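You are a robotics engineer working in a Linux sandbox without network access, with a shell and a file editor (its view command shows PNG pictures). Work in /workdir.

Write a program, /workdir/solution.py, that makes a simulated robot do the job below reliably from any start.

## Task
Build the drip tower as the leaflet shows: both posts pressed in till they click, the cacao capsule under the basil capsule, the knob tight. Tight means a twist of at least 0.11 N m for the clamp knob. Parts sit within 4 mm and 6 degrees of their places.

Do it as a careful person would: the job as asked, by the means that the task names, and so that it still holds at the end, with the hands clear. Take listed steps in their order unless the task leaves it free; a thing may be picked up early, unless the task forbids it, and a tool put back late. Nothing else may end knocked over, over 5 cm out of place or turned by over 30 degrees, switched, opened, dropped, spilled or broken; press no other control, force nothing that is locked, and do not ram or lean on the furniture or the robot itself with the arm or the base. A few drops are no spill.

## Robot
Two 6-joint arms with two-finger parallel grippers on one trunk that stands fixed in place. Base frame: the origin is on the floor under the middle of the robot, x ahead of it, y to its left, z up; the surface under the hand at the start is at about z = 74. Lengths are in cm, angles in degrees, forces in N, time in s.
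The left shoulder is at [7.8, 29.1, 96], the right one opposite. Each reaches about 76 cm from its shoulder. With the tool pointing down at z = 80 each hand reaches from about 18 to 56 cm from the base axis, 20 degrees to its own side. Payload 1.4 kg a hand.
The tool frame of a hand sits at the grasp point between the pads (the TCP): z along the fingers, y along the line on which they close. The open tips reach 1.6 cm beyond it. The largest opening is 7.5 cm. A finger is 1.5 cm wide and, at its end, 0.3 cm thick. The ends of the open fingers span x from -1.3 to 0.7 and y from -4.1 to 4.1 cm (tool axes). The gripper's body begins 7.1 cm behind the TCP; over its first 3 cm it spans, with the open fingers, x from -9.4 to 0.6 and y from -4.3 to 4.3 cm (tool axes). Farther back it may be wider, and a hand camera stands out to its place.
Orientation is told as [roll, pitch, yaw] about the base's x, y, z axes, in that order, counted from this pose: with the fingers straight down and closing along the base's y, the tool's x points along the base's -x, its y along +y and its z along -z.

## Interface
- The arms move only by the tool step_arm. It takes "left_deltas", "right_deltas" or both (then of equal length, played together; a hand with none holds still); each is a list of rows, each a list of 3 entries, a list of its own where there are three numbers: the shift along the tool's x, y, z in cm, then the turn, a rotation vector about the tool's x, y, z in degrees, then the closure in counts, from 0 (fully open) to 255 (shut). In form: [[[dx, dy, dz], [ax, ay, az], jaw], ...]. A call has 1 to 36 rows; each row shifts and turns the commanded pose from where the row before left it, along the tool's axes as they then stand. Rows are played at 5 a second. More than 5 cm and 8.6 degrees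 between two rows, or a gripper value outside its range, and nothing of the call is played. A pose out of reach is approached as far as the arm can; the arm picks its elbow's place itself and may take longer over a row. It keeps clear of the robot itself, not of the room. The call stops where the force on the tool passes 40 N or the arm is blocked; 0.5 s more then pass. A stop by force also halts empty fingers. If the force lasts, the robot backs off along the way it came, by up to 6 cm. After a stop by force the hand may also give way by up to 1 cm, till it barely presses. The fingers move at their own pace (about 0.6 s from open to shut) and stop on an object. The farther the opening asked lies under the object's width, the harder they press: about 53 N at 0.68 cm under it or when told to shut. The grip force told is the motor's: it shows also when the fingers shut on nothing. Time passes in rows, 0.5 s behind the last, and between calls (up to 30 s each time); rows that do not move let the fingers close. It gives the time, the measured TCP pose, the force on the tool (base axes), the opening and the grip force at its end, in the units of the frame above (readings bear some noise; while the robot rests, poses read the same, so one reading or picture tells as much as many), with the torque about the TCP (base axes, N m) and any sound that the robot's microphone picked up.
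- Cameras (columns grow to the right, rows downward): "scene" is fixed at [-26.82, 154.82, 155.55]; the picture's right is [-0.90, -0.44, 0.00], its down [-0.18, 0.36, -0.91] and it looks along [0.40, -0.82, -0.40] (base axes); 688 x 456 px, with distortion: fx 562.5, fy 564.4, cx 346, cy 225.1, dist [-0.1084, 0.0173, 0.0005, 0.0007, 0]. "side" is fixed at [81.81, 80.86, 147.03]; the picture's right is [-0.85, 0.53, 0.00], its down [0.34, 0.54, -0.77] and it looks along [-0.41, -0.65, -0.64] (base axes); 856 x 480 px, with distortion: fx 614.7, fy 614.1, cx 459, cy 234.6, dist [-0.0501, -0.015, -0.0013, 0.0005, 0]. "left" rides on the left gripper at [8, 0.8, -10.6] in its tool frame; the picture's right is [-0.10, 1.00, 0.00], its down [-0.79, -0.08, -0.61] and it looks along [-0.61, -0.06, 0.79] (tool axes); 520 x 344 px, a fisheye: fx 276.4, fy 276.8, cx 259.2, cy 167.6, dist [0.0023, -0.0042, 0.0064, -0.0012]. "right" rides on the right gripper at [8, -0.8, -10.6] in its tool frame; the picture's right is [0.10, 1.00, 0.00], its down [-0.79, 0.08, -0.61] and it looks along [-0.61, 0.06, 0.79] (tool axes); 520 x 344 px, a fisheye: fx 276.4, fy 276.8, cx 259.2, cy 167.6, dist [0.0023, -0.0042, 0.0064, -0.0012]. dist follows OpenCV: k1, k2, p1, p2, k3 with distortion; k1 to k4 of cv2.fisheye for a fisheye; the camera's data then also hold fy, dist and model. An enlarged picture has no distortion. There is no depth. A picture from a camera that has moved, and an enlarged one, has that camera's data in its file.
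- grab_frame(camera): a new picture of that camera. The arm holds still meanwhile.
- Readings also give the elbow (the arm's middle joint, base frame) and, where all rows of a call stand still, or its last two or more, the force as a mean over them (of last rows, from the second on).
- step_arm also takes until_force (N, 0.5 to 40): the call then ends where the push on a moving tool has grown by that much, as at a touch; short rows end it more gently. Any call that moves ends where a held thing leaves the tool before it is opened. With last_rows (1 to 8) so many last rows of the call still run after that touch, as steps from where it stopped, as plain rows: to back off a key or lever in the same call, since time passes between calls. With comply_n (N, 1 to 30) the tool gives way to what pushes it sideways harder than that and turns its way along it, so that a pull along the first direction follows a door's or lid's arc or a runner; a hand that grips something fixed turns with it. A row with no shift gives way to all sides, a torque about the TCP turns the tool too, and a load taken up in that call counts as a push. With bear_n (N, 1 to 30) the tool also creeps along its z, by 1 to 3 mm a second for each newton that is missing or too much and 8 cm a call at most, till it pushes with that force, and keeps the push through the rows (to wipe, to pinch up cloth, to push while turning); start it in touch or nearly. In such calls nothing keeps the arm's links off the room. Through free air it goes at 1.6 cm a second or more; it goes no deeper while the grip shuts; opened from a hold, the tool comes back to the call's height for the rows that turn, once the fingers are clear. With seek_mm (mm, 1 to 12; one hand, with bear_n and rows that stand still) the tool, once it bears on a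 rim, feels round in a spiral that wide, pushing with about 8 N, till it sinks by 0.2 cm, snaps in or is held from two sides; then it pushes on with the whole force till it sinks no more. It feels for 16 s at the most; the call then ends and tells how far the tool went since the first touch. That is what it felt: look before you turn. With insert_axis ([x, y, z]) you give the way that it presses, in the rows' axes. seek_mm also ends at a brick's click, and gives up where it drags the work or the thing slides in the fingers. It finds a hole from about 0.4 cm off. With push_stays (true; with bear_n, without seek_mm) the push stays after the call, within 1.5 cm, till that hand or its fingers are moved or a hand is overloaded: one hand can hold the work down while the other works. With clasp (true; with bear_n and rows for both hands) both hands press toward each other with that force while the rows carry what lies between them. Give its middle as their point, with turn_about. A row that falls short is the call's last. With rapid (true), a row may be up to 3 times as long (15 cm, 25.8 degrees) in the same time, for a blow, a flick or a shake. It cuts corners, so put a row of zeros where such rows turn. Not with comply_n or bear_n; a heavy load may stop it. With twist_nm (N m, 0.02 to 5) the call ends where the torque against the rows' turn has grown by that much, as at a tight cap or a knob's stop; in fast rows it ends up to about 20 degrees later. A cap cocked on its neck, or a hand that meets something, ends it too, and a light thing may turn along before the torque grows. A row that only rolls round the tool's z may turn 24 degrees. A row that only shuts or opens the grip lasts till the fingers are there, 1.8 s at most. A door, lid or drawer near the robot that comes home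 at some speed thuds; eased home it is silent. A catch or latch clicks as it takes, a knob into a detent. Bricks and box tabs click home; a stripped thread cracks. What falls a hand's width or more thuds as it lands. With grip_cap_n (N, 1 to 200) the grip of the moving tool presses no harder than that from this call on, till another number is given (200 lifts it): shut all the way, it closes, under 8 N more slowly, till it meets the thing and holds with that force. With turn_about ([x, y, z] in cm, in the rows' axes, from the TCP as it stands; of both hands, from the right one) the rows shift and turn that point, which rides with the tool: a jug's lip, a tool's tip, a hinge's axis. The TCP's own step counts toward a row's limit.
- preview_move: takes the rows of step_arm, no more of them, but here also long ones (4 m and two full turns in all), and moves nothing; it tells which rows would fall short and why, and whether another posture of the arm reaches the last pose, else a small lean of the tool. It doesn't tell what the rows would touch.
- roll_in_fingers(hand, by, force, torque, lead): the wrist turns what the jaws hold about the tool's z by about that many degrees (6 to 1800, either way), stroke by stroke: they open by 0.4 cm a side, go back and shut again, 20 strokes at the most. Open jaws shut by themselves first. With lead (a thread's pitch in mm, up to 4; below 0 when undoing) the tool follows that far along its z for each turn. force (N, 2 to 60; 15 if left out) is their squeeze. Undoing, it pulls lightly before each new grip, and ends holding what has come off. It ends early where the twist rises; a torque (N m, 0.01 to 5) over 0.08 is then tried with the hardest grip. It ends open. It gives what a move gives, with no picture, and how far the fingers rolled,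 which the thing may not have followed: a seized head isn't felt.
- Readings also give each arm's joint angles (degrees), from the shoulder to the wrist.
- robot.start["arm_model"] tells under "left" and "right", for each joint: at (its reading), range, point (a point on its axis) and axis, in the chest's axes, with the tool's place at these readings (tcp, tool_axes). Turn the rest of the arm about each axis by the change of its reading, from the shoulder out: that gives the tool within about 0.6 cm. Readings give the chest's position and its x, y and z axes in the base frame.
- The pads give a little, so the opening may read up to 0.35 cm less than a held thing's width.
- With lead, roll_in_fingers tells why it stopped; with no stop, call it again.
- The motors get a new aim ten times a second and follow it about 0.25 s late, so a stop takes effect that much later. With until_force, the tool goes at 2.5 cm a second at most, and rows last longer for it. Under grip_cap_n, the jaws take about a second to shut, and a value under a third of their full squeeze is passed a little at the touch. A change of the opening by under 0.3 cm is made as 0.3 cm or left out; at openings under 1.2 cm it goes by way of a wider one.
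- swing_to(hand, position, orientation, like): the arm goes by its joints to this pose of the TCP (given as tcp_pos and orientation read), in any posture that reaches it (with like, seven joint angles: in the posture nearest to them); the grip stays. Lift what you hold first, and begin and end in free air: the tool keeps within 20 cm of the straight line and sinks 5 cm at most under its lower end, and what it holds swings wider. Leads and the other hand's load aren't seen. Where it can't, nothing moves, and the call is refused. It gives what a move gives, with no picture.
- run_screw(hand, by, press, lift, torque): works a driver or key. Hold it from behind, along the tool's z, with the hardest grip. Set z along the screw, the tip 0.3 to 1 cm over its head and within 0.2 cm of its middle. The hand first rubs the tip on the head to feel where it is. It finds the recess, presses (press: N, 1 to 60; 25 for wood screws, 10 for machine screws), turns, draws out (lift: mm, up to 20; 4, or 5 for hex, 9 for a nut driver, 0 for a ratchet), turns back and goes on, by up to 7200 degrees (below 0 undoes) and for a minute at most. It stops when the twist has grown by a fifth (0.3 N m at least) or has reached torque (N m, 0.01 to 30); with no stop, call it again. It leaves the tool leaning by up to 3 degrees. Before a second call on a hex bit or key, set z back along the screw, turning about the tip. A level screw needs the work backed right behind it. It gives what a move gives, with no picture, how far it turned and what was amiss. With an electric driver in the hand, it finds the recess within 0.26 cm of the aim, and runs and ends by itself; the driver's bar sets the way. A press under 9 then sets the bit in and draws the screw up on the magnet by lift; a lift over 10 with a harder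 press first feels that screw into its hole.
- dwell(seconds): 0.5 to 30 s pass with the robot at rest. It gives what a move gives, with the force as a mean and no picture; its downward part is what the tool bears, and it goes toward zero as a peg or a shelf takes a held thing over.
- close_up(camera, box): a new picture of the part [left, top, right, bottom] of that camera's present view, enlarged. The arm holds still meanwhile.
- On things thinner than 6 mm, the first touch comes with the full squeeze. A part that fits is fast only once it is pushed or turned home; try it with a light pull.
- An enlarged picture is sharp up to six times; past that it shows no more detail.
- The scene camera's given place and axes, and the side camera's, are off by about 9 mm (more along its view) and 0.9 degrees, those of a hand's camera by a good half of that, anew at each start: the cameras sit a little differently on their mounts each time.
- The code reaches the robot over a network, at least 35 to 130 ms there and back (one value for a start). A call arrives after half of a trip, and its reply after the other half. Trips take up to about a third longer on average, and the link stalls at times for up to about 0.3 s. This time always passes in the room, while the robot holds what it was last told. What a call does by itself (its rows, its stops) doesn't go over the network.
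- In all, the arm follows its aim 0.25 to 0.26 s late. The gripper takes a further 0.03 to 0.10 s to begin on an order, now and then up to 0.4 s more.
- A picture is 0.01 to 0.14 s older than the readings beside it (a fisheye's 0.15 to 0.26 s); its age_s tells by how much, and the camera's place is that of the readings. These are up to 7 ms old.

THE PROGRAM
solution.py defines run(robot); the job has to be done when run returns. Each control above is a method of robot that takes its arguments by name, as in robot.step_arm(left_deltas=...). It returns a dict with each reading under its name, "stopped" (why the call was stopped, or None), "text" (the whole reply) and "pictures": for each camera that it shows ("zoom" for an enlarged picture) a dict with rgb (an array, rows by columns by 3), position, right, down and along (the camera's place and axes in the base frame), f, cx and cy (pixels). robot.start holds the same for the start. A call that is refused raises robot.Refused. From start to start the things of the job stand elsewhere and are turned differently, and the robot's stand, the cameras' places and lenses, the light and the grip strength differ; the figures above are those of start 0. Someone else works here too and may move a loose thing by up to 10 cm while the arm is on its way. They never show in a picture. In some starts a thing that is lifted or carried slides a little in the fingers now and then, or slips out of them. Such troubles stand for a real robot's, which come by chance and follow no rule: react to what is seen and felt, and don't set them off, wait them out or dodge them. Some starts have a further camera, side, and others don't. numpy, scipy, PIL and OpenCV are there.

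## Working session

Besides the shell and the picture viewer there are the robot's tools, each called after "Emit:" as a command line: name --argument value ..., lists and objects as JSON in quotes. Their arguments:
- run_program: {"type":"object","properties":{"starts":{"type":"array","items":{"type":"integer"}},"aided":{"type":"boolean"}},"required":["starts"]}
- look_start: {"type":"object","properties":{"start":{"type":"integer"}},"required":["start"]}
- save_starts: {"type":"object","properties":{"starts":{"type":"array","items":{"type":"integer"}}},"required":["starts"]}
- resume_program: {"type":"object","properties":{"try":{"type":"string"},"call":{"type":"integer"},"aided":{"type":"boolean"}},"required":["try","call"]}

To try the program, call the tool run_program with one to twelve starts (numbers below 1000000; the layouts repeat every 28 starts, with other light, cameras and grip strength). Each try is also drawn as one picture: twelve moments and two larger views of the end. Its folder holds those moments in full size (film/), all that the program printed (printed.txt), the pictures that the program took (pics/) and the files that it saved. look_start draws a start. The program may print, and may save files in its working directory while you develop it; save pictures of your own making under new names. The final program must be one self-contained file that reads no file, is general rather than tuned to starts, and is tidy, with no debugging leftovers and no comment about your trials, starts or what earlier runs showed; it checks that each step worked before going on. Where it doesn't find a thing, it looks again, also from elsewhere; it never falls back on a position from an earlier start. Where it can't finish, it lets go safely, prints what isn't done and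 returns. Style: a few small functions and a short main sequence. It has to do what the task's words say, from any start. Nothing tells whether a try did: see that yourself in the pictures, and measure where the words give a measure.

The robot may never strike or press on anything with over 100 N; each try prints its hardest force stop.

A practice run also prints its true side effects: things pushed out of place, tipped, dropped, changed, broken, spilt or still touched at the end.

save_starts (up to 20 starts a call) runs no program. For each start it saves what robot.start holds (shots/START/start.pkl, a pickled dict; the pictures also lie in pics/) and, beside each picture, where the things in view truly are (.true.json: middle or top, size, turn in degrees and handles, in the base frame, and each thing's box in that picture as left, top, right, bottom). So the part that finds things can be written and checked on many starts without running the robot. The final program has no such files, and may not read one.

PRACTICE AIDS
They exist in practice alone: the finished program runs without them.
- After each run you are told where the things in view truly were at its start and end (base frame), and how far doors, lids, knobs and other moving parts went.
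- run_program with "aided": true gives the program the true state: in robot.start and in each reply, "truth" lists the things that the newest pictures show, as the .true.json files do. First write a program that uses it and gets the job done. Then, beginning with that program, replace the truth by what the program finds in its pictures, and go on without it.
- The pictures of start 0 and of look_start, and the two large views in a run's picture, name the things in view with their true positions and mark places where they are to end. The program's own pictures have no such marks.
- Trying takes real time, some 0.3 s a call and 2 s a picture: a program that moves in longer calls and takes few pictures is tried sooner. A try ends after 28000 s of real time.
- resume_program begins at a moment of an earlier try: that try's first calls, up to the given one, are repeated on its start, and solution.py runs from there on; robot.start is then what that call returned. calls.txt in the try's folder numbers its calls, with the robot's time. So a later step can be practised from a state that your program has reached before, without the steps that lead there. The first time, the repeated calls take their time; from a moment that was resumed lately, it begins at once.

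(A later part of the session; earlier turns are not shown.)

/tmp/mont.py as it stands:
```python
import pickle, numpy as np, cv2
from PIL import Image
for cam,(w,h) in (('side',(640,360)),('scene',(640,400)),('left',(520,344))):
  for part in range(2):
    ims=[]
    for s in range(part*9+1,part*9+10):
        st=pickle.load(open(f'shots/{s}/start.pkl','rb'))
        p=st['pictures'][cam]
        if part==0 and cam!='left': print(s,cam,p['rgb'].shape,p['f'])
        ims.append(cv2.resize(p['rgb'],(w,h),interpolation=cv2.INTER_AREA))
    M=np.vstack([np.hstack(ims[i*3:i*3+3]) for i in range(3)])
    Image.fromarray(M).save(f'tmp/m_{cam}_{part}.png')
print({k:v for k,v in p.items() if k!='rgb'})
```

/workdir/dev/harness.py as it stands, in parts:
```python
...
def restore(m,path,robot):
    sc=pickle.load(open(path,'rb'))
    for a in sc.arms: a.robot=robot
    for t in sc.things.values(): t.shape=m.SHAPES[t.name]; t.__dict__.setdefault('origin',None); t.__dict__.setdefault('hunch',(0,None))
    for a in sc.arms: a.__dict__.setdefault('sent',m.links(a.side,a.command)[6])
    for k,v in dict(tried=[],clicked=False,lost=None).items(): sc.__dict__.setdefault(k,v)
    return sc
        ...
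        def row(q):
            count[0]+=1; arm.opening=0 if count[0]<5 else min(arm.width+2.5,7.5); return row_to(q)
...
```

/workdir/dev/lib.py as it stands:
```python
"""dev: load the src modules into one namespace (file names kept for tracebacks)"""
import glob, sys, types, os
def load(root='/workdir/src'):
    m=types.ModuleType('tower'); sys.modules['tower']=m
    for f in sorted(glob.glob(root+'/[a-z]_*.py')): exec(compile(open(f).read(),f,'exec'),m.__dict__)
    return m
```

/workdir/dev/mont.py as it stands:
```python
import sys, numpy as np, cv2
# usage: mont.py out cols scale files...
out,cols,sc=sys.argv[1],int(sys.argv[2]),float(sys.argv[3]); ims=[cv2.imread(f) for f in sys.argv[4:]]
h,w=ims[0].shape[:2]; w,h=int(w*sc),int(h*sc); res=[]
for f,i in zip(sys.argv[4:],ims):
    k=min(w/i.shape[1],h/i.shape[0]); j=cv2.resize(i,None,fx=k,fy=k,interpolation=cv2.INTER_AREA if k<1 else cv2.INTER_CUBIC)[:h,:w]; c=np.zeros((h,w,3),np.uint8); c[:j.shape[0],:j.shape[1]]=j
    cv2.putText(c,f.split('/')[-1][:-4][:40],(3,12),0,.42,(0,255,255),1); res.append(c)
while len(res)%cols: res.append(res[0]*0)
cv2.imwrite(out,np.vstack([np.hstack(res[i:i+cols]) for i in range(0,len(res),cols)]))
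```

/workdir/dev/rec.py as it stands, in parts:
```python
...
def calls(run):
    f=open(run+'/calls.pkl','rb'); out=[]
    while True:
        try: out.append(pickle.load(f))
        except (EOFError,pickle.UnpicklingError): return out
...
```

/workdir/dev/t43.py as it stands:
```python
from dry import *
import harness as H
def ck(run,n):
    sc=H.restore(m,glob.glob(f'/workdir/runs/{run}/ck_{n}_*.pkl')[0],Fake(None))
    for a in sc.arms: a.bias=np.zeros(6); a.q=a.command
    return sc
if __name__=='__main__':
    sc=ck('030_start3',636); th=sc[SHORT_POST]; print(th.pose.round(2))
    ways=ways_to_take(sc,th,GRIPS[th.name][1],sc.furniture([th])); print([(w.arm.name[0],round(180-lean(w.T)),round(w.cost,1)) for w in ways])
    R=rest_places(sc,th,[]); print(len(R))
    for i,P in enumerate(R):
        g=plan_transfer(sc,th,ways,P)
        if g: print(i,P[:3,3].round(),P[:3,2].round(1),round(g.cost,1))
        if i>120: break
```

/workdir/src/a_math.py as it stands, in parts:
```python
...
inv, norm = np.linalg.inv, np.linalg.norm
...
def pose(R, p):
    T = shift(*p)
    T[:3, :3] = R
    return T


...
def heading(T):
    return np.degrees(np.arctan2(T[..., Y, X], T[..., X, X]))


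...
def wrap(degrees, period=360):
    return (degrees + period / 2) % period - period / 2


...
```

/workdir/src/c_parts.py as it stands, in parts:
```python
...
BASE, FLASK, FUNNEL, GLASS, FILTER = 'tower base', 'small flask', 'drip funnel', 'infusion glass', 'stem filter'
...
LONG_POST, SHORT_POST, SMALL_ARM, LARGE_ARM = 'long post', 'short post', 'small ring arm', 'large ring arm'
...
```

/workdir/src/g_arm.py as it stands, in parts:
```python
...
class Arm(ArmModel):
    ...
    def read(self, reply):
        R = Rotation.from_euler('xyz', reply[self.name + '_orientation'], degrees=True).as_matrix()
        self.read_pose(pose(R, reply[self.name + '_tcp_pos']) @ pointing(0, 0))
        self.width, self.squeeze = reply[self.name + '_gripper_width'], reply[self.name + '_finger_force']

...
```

```bash
cd /workdir; f=$(ls runs/031_start145/pics/*.png | awk -F/ '{split($4,a,"_"); if(a[1]>=424&&a[1]<=495) print}'); echo $f | wc -w; g=$(ls runs/031_start149/pics/*.png | awk -F/ '{split($4,a,"_"); if(a[1]>=678&&a[1]<=756) print}'); echo $g | wc -w; python dev/mont.py tmp/m145.png 6 .42 $f; python dev/mont.py tmp/m149.png 7 .38 $g; sed -n 424,484p runs/031_start145/calls.txt | awk '{printf "%s:%s ", $1, substr($4,1,2)}'; echo; sed -n 678,756p runs/031_start149/calls.txt | awk '{printf "%s:%s ", $1, substr($4,1,2)}'
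```

```text
19
22
424:st 425:dw 426:cl 427:cl 428:st 429:dw 430:cl 431:st 432:st 433:st 434:st 435:st 436:dw 437:cl 438:dw 439:st 440:st 441:st 442:dw 443:cl 444:st 445:st 446:st 447:st 448:st 449:st 450:st 451:dw 452:cl 453:dw 454:st 455:dw 456:cl 457:cl 458:st 459:dw 460:cl 461:st 462:st 463:st 464:st 465:st 466:dw 467:cl 468:dw 469:st 470:st 471:st 472:dw 473:cl 474:st 475:st 476:st 477:st 478:st 479:dw 480:cl 481:dw 482:st 483:dw 484:cl 
678:st 679:st 680:st 681:st 682:dw 683:cl 684:st 685:dw 686:st 687:st 688:st 689:dw 690:st 691:dw 692:gr 693:cl 694:cl 695:st 696:dw 697:gr 698:cl 699:cl 700:st 701:dw 702:gr 703:cl 704:cl 705:st 706:dw 707:cl 708:st 709:dw 710:cl 711:st 712:st 713:st 714:st 715:st 716:dw 717:cl 718:dw 719:st 720:st 721:st 722:dw 723:cl 724:st 725:st 726:st 727:st 728:st 729:st 730:st 731:st 732:st 733:st 734:st 735:dw 736:cl 737:dw 738:st 739:dw 740:cl 741:st 742:dw 743:cl 744:st 745:st 746:st 747:st 748:st 749:dw 750:cl 751:st 752:st 753:dw 754:cl 755:st 756:st 
```

View /workdir/tmp/m145.png

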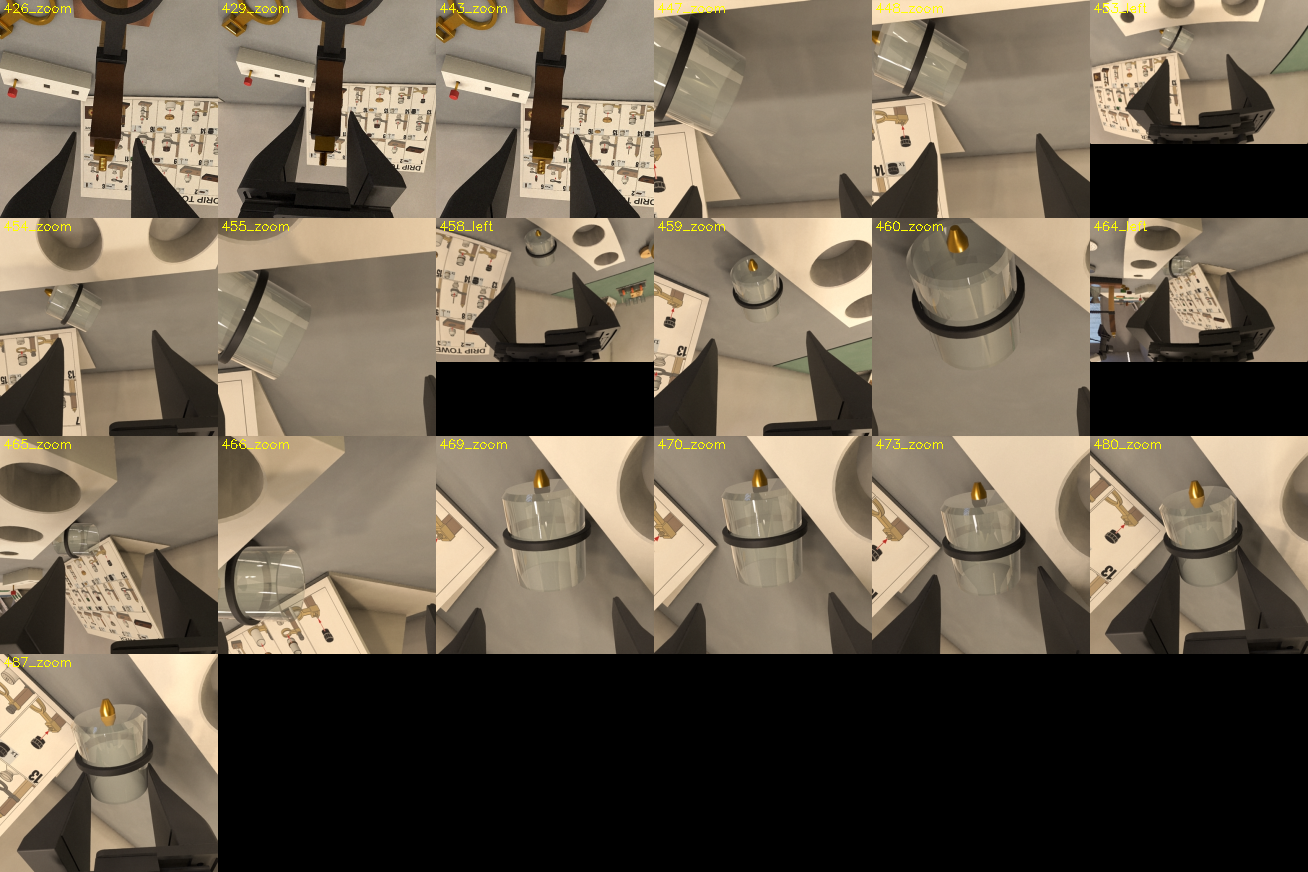

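```bash
cd /workdir; f=$(ls runs/031_start145/pics/*.png | awk -F/ '{split($4,a,"_"); if(a[1]>=473&&a[1]<=545) print}'); echo $f | wc -w; g=$(ls runs/031_start149/pics/*.png | awk -F/ '{split($4,a,"_"); if(a[1]>=715&&a[1]<=815) print}'); echo $g | wc -w; python dev/mont.py tmp/m145.png 7 .36 $f; python dev/mont.py tmp/m149.png 8 .31 $g
```

```text
14
23
```

View /workdir/tmp/m145.png

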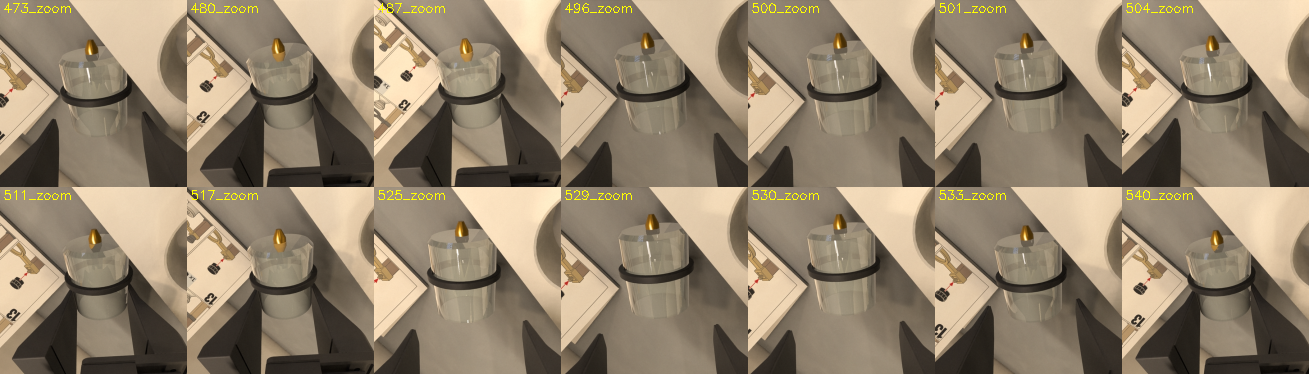

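View /workdir/tmp/m149.png

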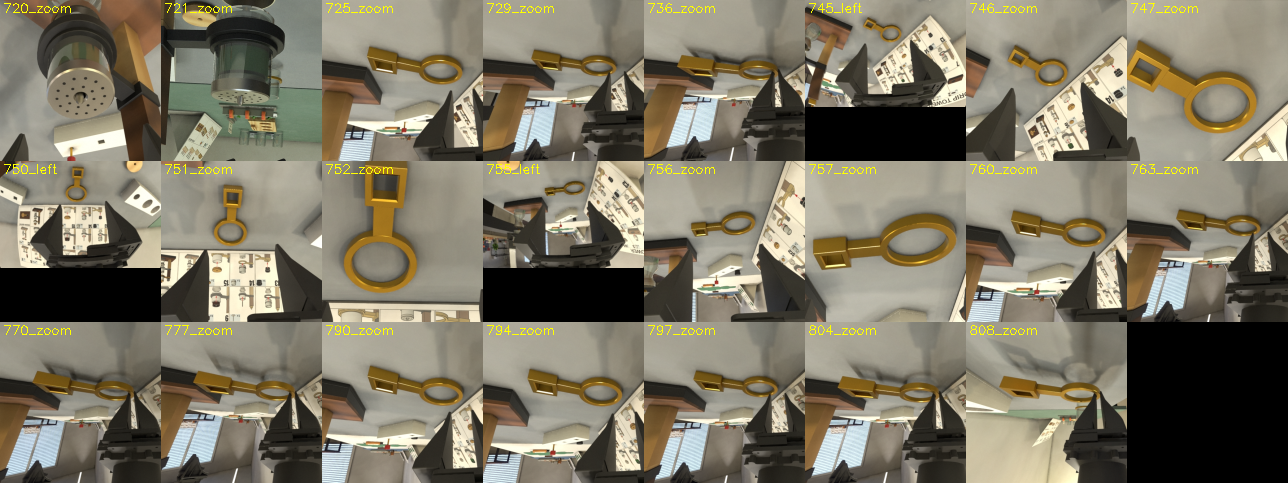

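```bash
cd /workdir/runs; for r in 02[1-9]_* 030_*; do [ -f $r/log.txt ] || continue; awk -v r=$r '/ advance /{step=$0; sub(/.*advance /,"",step)} / take /{t=$0; sub(/.*take /,"",t)} /!! Stopped.*left the tool/{print r, $1, "SLIP", t}' $r/log.txt; done; echo; cat 02[6-9]_*/log.txt | grep -E '^ *[0-9]+ +!!' | sed -E 's/^ *[0-9]+ +!! //; s/row [0-9]+/row/; s/[0-9]+(\.[0-9])? N/N/; s/(left|right)//' | cut -c1-90 | sort | uniq -c | sort -rn | head -30; cat /workdir/dev/t44.py
```

```text
022_start11 160 SLIP drip spreader left tilt15 cost1.1
022_start11 198 SLIP drip spreader left tilt15 cost1.1
022_start11 220 SLIP drip spreader left tilt15 cost1.1
022_start11 240 SLIP drip spreader left tilt15 cost1.1
022_start11 272 SLIP drip spreader left tilt15 cost1.1
022_start11 291 SLIP drip spreader left tilt15 cost1.1
022_start11 305 SLIP drip spreader left tilt15 cost1.1
022_start11 335 SLIP drip spreader left tilt15 cost1.1
022_start11 372 SLIP drip spreader left tilt15 cost1.1
023_start33 999 SLIP large ring arm right tilt40 cost3.6
025_start20 198 SLIP small flask left tilt20 cost1.0
025_start20 604 SLIP infusion glass left tilt35 cost1.9
025_start21 145 SLIP large ring arm left tilt15 cost1.9
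025_start21 206 SLIP large ring arm left tilt15 cost1.9
026_start38 161 SLIP small flask left tilt15 cost1.1
026_start38 185 SLIP small flask left tilt15 cost1.1
026_start38 206 SLIP small flask left tilt15 cost1.1
026_start38 223 SLIP small flask left tilt15 cost1.1
026_start38 240 SLIP small flask left tilt15 cost1.1
026_start38 257 SLIP small flask left tilt15 cost1.1
026_start38 273 SLIP small flask left tilt15 cost1.1
026_start38 289 SLIP small flask left tilt15 cost1.1
026_start38 305 SLIP small flask left tilt15 cost1.1
026_start38 322 SLIP small flask left tilt15 cost1.1
026_start38 339 SLIP small flask left tilt15 cost1.1
026_start38 355 SLIP small flask left tilt15 cost1.1
026_start38 371 SLIP small flask left tilt15 cost1.1
026_start38 388 SLIP small flask left tilt15 cost1.1
026_start38 404 SLIP small flask left tilt15 cost1.1
026_start38 420 SLIP small flask left tilt15 cost1.1
026_start38 437 SLIP small flask left tilt15 cost1.1
026_start38 453 SLIP small flask left tilt15 cost1.1
026_start38 469 SLIP small flask left tilt15 cost1.1
026_start38 485 SLIP small flask left tilt15 cost1.1
026_start38 501 SLIP small flask left tilt15 cost1.1
026_start38 517 SLIP small flask left tilt15 cost1.1
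026_start38 534 SLIP small flask left tilt15 cost1.1
026_start38 551 SLIP small flask left tilt15 cost1.1
026_start38 567 SLIP small flask left tilt15 cost1.1
026_start38 583 SLIP small flask left tilt15 cost1.1
026_start38 599 SLIP small flask left tilt15 cost1.1
026_start38 615 SLIP small flask left tilt15 cost1.1
026_start38 631 SLIP small flask left tilt15 cost1.1
026_start38 648 SLIP small flask left tilt15 cost1.1
026_start38 664 SLIP small flask left tilt15 cost1.1
026_start38 681 SLIP small flask left tilt15 cost1.1
026_start38 697 SLIP small flask left tilt15 cost1.1
026_start38 713 SLIP small flask left tilt15 cost1.1
026_start38 729 SLIP small flask left tilt15 cost1.1
026_start38 745 SLIP small flask left tilt15 cost1.1
026_start38 761 SLIP small flask left tilt15 cost1.1
026_start38 777 SLIP small flask left tilt15 cost1.1
026_start46 328 SLIP small ring arm right tilt15 cost4.2
026_start63 222 SLIP stem filter right tilt35 cost2.1
026_start63 262 SLIP stem filter right tilt35 cost2.1
026_start63 1148 SLIP rum reservoir left tilt30 cost2.2
028_start39 198 SLIP drip spreader left tilt15 cost1.3
028_start39 455 SLIP small ring arm right tilt20 cost1.6
028_start39 726 SLIP cacao capsule right tilt20 cost2.3
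028_start39 863 SLIP drip spreader left tilt25 cost1.7
028_start66 1042 SLIP rum reservoir left tilt30 cost2.0
029_start119 241 SLIP stem filter left tilt20 cost1.0
029_start119 270 SLIP stem filter left tilt20 cost1.0
029_start119 497 SLIP small ring arm left tilt25 cost2.5
029_start30 941 SLIP rum reservoir left tilt30 cost2.0
029_start67 171 SLIP small ring arm right tilt10 cost2.5
029_start75 686 SLIP large ring arm right tilt30 cost4.8

     70 Stopped stopped in row ( hand): the torque grew by the amount asked; the commanded pose is
     53 Stopped stopped in row ( hand): the held thing left the tool; the commanded pose is now th
     15 Trouble the rum reservoir cannot be found
      9 Trouble the large ring arm is out of reach
      9 Trouble the infusion glass cannot be taken from where it is
      9 Trouble the cacao capsule cannot be taken from where it is
      6 Lost the rum reservoir is not where it was
      5 Stopped stopped in row ( hand): the force on the tool passed its limit at N (the readings 
      3 Trouble there is no free way for the  arm
      2 Lost the large ring arm is not where it was
      1 Trouble the large ring arm cannot be set down as it is held
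      1 Trouble the cacao capsule does not go in
      1 Stopped stopped in row ( hand): the arm was blocked; the commanded pose is now the measure
      1 Lost the tower base is not where it was
      1 Lost the stem filter is not where it was
      1 Lost the small flask is not where it was
      1 Lost the drip spreader is not where it was
      1 Lost the basil capsule is not where it was
from t43 import *
full=ck('030_start5',int(glob.glob('/workdir/runs/030_start5/ck_12*')[-1].split('_')[-2]))
sc=full; sc.tried=[]; built=[sc[s.name] for s in LEAFLET]
sc[FUNNEL_RACK].known=sc[POST_RACK].known=False
GRIPS[FILTER][1].extend([grip(z,.5) for z in (3,4.4)])
for name in sys.argv[1:]:
    name=getattr(m,name); k=[s.name for s in LEAFLET].index(name); st=LEAFLET[k]
    sc.built=built[:k]
    for i,t in enumerate(built): t.known=i<=k
    th=sc[name]; S=seat(sc,st)@shift(z=st.release); keep=th.T
    lies=[T for T in resting_poses(th.shape) if 30<lean(T)<150 and abs(T[1,2])<.01 and T[0,2]>0]
    L=min(lies,key=lambda T:apply(T,th.shape.bounds[0])[2])
    print(name,'lean',round(lean(L)),'   S=seat U=upright on table; headings 0,30..')
    for x,y in ((30,-30),(36,-30),(44,-30),(52,-30),(42,-44),(42,-20)):
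        row=[]
        for h in range(0,360,30):
            P=shift(x,y,TABLE)@turn(Z,h)@L
            ways=ways_to_take(sc,th,GRIPS[name][1],sc.furniture([th]),P)
            g=plan_transfer(sc,th,ways,S)
            u=[plan_transfer(sc,th,ways,shift(a,b,TABLE)) for a,b in ((36,-30),(46,-30),(54,-30))]
            row.append(('S' if g else '.')+''.join('U' if v else '.' for v in u))
        print('  ',x,y,*row,flush=True)
    th.T=keep
```

```bash
cd /workdir/dev; export OMP_NUM_THREADS=1 OPENBLAS_NUM_THREADS=1; cat t43.py; cat > t50.py <<'E'
from off import *
import harness as H,rec,re,os
class F: Refused=KeyError
for run in sorted(glob.glob('/workdir/runs/029_*')+glob.glob('/workdir/runs/028_start[456]*')):
    L=open(run+'/log.txt').read().split('\n'); log=None
    for i,l in enumerate(L):
        if 'press_home' in l:
            n=int(l.split()[0]); c=glob.glob(f'{run}/ck_{n}_*.pkl')
            if not c: continue
            end=next(x for x in L[i:] if ' seated' in x); n2=int(end.split()[0])
            c2=glob.glob(f'{run}/ck_{n2}_*.pkl')
            if not c2: continue
            log=log or [(k,{a:b for a,b in kw.items()},{a:b for a,b in r.items() if a!='pictures'}) for k,kw,r in rec.calls(run)]
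            sc=H.restore(m,c[0],F); sc2=H.restore(m,c2[0],F); name=LONG_POST if 'long' in l else SHORT_POST
            b=heading(sc[BASE].pose); row=[]
            for k,kw,r in log[n+1:n2+1]:
                if k!='step_arm': continue
                side='left' if 'left_deltas' in kw else 'right'; a=next(x for x in sc.arms if x.name==side); a.read(r)
                if norm((a.pose[:3,3]-sc[name].middle)[:2])<3:
                    y=a.pose[:3,1]; row.append(f"{wrap(np.degrees(np.arctan2(y[1],y[0]))-b,90):.1f}"+('g' if 'grip_cap_n' in kw else '')+('*' if 'snap' in r['text'] else ''))
            print(os.path.basename(run)[4:],name[:1],side[0],f'before {wrap(heading(sc[name].pose)-b,90):.1f} after {wrap(heading(sc2[name].pose)-heading(sc2[BASE].pose),90):.1f} |',*row,flush=True)
E
python t50.py
```

```text
from dry import *
import harness as H
def ck(run,n):
    sc=H.restore(m,glob.glob(f'/workdir/runs/{run}/ck_{n}_*.pkl')[0],Fake(None))
    for a in sc.arms: a.bias=np.zeros(6); a.q=a.command
    return sc
if __name__=='__main__':
    sc=ck('030_start3',636); th=sc[SHORT_POST]; print(th.pose.round(2))
    ways=ways_to_take(sc,th,GRIPS[th.name][1],sc.furniture([th])); print([(w.arm.name[0],round(180-lean(w.T)),round(w.cost,1)) for w in ways])
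    R=rest_places(sc,th,[]); print(len(R))
    for i,P in enumerate(R):
        g=plan_transfer(sc,th,ways,P)
        if g: print(i,P[:3,3].round(),P[:3,2].round(1),round(g.cost,1))
        if i>120: break
```

```bash
cd /workdir/dev; export OMP_NUM_THREADS=1 OPENBLAS_NUM_THREADS=1; ls ../runs/029_start57 | head -12; grep -n -A3 -B1 press_home ../runs/029_start57/log.txt | cut -c1-120; ls ../runs/029_start57/ck_* | wc -l; ls -d ../runs/0*/calls.pkl | wc -l; tail -3 t50.py | cut -c1-80
```

```text
calls.pkl
calls.txt
ck_1000_1594.8.pkl
ck_1044_1662.6.pkl
ck_121_135.5.pkl
ck_148_174.5.pkl
ck_182_285.1.pkl
ck_229_346.7.pkl
ck_271_404.8.pkl
ck_311_460.0.pkl
ck_334_507.2.pkl
ck_385_579.5.pkl
125- 311  advance long post
126: 311   press_home long post
127- 315      look right post:0.91/111 base:0.96/31 funn:1.01/16 arm:0.87/87
128- 318      look right post:0.88/107 base:0.98/32 funn:1.01/16 arm:0.88/112
129- 324     push [-0.14 -0.   -0.05 -0.16 -0.2   0.1 ] F [-1.1, -0.9, 6.9] w 2.74 z 85.34 
--
193- 436  advance short post
194: 436   press_home short post
195- 440      look right post:0.90/105 base:1.01/12 post:0.98/11 arm:0.81/66
196- 443      look right post:0.92/86 post:1.00/10 arm:0.86/62
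197- 449     push [-0.11 -0.01 -0.05 -0.04 -0.29  0.09] F [-1.0, -1.0, 6.1] w 2.74 z 94.91 
22
89
                if norm((a.pose[:3,3]-sc[name].middle)[:2])<3:
                    y=a.pose[:3,1]; row.append(f"{wrap(np.degrees(np.arctan2(y[1
            print(os.path.basename(run)[4:],name[:1],side[0],f'before {wrap(head
```

```bash
cd /workdir/dev; export OMP_NUM_THREADS=1 OPENBLAS_NUM_THREADS=1; python t50.py 2>&1 | tail -40 | cut -c1-200; echo rc $?; cat off.py | head -20
```

```text
rc 0
import sys,time,pickle,glob; sys.path.insert(0,'/workdir/dev')
import lib,rec,numpy as np,cv2,json
np.set_printoptions(precision=2,suppress=True,linewidth=200)
m=lib.load(); globals().update({k:v for k,v in m.__dict__.items() if not k.startswith('__')})
def truth(s):
    th={}
    for f in glob.glob(f'/workdir/shots/{s}/pics/*.true.json'):
        for t in json.load(open(f))['things']: th[t['name']]=t
    return th
def tpose(t):
    T=shift(*t['centre'][:2],t['foot_top_z'][0])@turn(Z,t['yaw'])
    return T@shift({SMALL_ARM:-5.2,LARGE_ARM:-5.35}.get(t['name'],0))
def load_views(run):
    log=rec.calls(run)
    class R:
        start=rec.unpack(log[0][2])
        def grab_frame(**k): return R.r
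        close_up=grab_frame
    sc=Scene(); arms={n:Arm(R,sc,n) for n in('left','right')}; whole=[]; enl=[]
    for k,a,r in log[1:]:
```

```bash
cd /workdir/dev; export OMP_NUM_THREADS=1 OPENBLAS_NUM_THREADS=1; sed -i "s|c2=glob.glob(f'{run}/ck_{n2}_\*.pkl')|c2=glob.glob(f'{run}/ck_{n2+1}_*.pkl')|" t50.py; python t50.py 2>&1 | tail -40 | cut -c1-200
```

```text
start41 l r before 0.2 after 0.3 | 0.3 0.2 -0.1 0.3 0.4g 0.4g 0.6 0.6 0.6 0.7 0.7 0.7 0.7* 0.6 0.7 0.7
start41 s r before 1.4 after -0.2 | 0.3 -0.4 -0.2 -0.1g 0.0g 0.1 0.3 0.4* 0.3 0.3
start42 l r before 0.1 after 0.1 | 0.4 0.1 -0.1 0.0 -0.1g -0.2g -0.1 -0.1 0.0* -0.0 0.0 0.2
start42 s r before -0.1 after 0.4 | 0.4 0.2 0.2 0.7g 0.6g 0.6 0.8 1.0 1.0* 0.9 0.9
start48 l r before 0.1 after 0.5 | 0.2 0.5 0.6 0.6g 0.6g 0.6 0.7 0.7 0.7 0.5 0.5 0.3* 0.3 0.3 0.3
start48 s r before 1.1 after 0.9 | 1.1 1.1 1.1 1.0g 1.0g 1.2 1.4 1.4 1.4* 1.2 1.2
start52 l l before 0.1 after 0.4 | -0.2 0.4 0.5 0.5 0.5g 0.4g 0.4 0.3 0.2 0.1 0.0 0.2 0.1 0.1* 0.2 0.3 0.2 0.1
start52 s l before 0.2 after 0.4 | 0.6 0.8 0.9 0.9g 0.9g 0.8 0.6 0.5 0.3 0.1 0.1 0.1 0.2 -0.3* 0.1 0.1 0.1
start56 l r before 0.3 after 0.4 | 0.4 0.4 -0.0 0.1 0.2g 0.2g 0.2 0.3 0.5 0.6 0.5 0.5* 0.6 0.5 0.6
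start56 s r before -1.0 after 0.4 | 0.2 0.6 0.4 0.3g 0.5g 0.5 0.8 1.0 1.1 1.2* 1.1 1.1
start61 l l before -0.0 after -0.3 | -0.1 -0.1 -0.0 -0.1 -0.1g -0.1g -0.1 -0.1 -0.1 -0.2 -0.3* -0.3 -0.4 -0.4
start61 s l before -1.4 after -1.3 | -0.9 -0.9 -0.8 -1.2g -1.3g -1.2 -1.5 -1.7 -1.9 -1.9 -2.0 -2.0 -2.3* -2.3 -2.2 -2.1
start66 l r before 0.1 after -0.5 | -0.1 -0.1 -0.2 -0.2 0.2g 0.2g 0.2 -0.1 -0.1 -0.5 -0.7* -0.8 -0.7
start66 s l before -1.5 after -0.8 | -0.8 -0.2 -0.7 -0.9g -0.8g -0.8 -0.9 -0.9 -0.8 -1.0 -1.0 -1.0 -1.1* -1.0 -0.8 -0.8
start119 l r before 0.1 after 0.2 | 0.1 0.5 0.4 0.5g 0.4g 0.5 0.5 0.6 0.2 0.2* 0.1 0.1
start119 s r before 1.5 after 1.1 | 0.9 1.1 0.9 1.1g 1.0g 1.0 1.0 0.8* 0.6 0.6
start30 l r before -0.2 after -0.6 | -0.1 -0.3 -0.4 -0.5 -0.4g -0.5g -0.4 -0.4 -0.3 -0.2 -0.3 -0.2 -0.0* -0.1 -0.1 0.1
start30 s r before -1.1 after -1.5 | -1.2 -1.4 -1.5 -1.3g -1.2g -1.3 -1.2 -1.0* -1.2 -1.0
start57 l r before 0.4 after -0.2 | 0.3 0.3 0.3 -0.2 -0.1g -0.1g 0.0 0.1 -0.0 -0.0 -0.0 0.0* -0.0 0.0 0.2
start57 s r before 0.7 after 0.5 | 0.3 0.3 0.2 0.2g 0.2g 0.2 0.3 0.1 0.1 0.2* 0.0 0.1
start62 l r before 0.0 after 0.5 | 0.0 0.3 0.7 0.6 0.4g 0.4g 0.6 0.5 0.6* 0.5 0.5 0.7
start62 s r before 0.1 after 0.3 | 0.3 0.7 0.4 0.3g 0.2g 0.2 0.4 0.6 0.6 0.7 0.8* 0.8 0.7 0.7
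start65 l r before -0.1 after 0.1 | 0.4 -0.4 -0.4 0.0 0.0g 0.0g 0.0 0.1 0.0 0.1 0.1 0.1* 0.2 0.2 0.2
start65 s r before 1.2 after 1.2 | 1.2 0.8 0.7 1.1g 1.1g 1.1 1.1 1.2 1.3 1.1 1.1 1.5* 1.4 1.4
start67 l r before 0.2 after 0.2 | 0.8 0.1 -0.0 0.0 0.2g 0.3g 0.4 0.6* 0.6 0.5 0.8
start67 s r before -0.2 after -0.3 | -0.2 -0.7 -0.4 -0.1g -0.3g -0.2 0.3 0.5 0.6 0.8* 0.7 0.8
start68 l r before 0.3 after 0.0 | 0.3 0.4 -0.2 -0.4 -0.1g -0.1g -0.1 0.0 0.0* -0.1 -0.1 0.2
start68 s r before -0.2 after -0.7 | -0.0 -0.2 -0.7 -0.6g -0.6g -0.6 -0.3 -0.3* -0.4 -0.4
start70 l r before -0.3 after -0.1 | -0.1 0.4 -0.1 -0.2 -0.1g -0.1g -0.0 0.1 0.0 0.1* 0.2 0.2 0.2
start70 s r before -0.5 after 0.5 | 0.6 1.0 1.0 0.9g 0.9g 0.9 0.9 1.0 1.0 1.1* 1.0 0.9
start75 l r before 0.2 after -0.0 | -0.1 0.2 0.1 -0.1g -0.1g -0.1 -0.1 -0.2 -0.3* -0.2 -0.2
start75 s r before -1.6 after -1.0 | -1.4 -1.0 -1.1 -0.8g -1.0g -0.9 -1.0 -0.9 -0.8 -0.7 -0.7* -0.7 -0.9 -0.9
```

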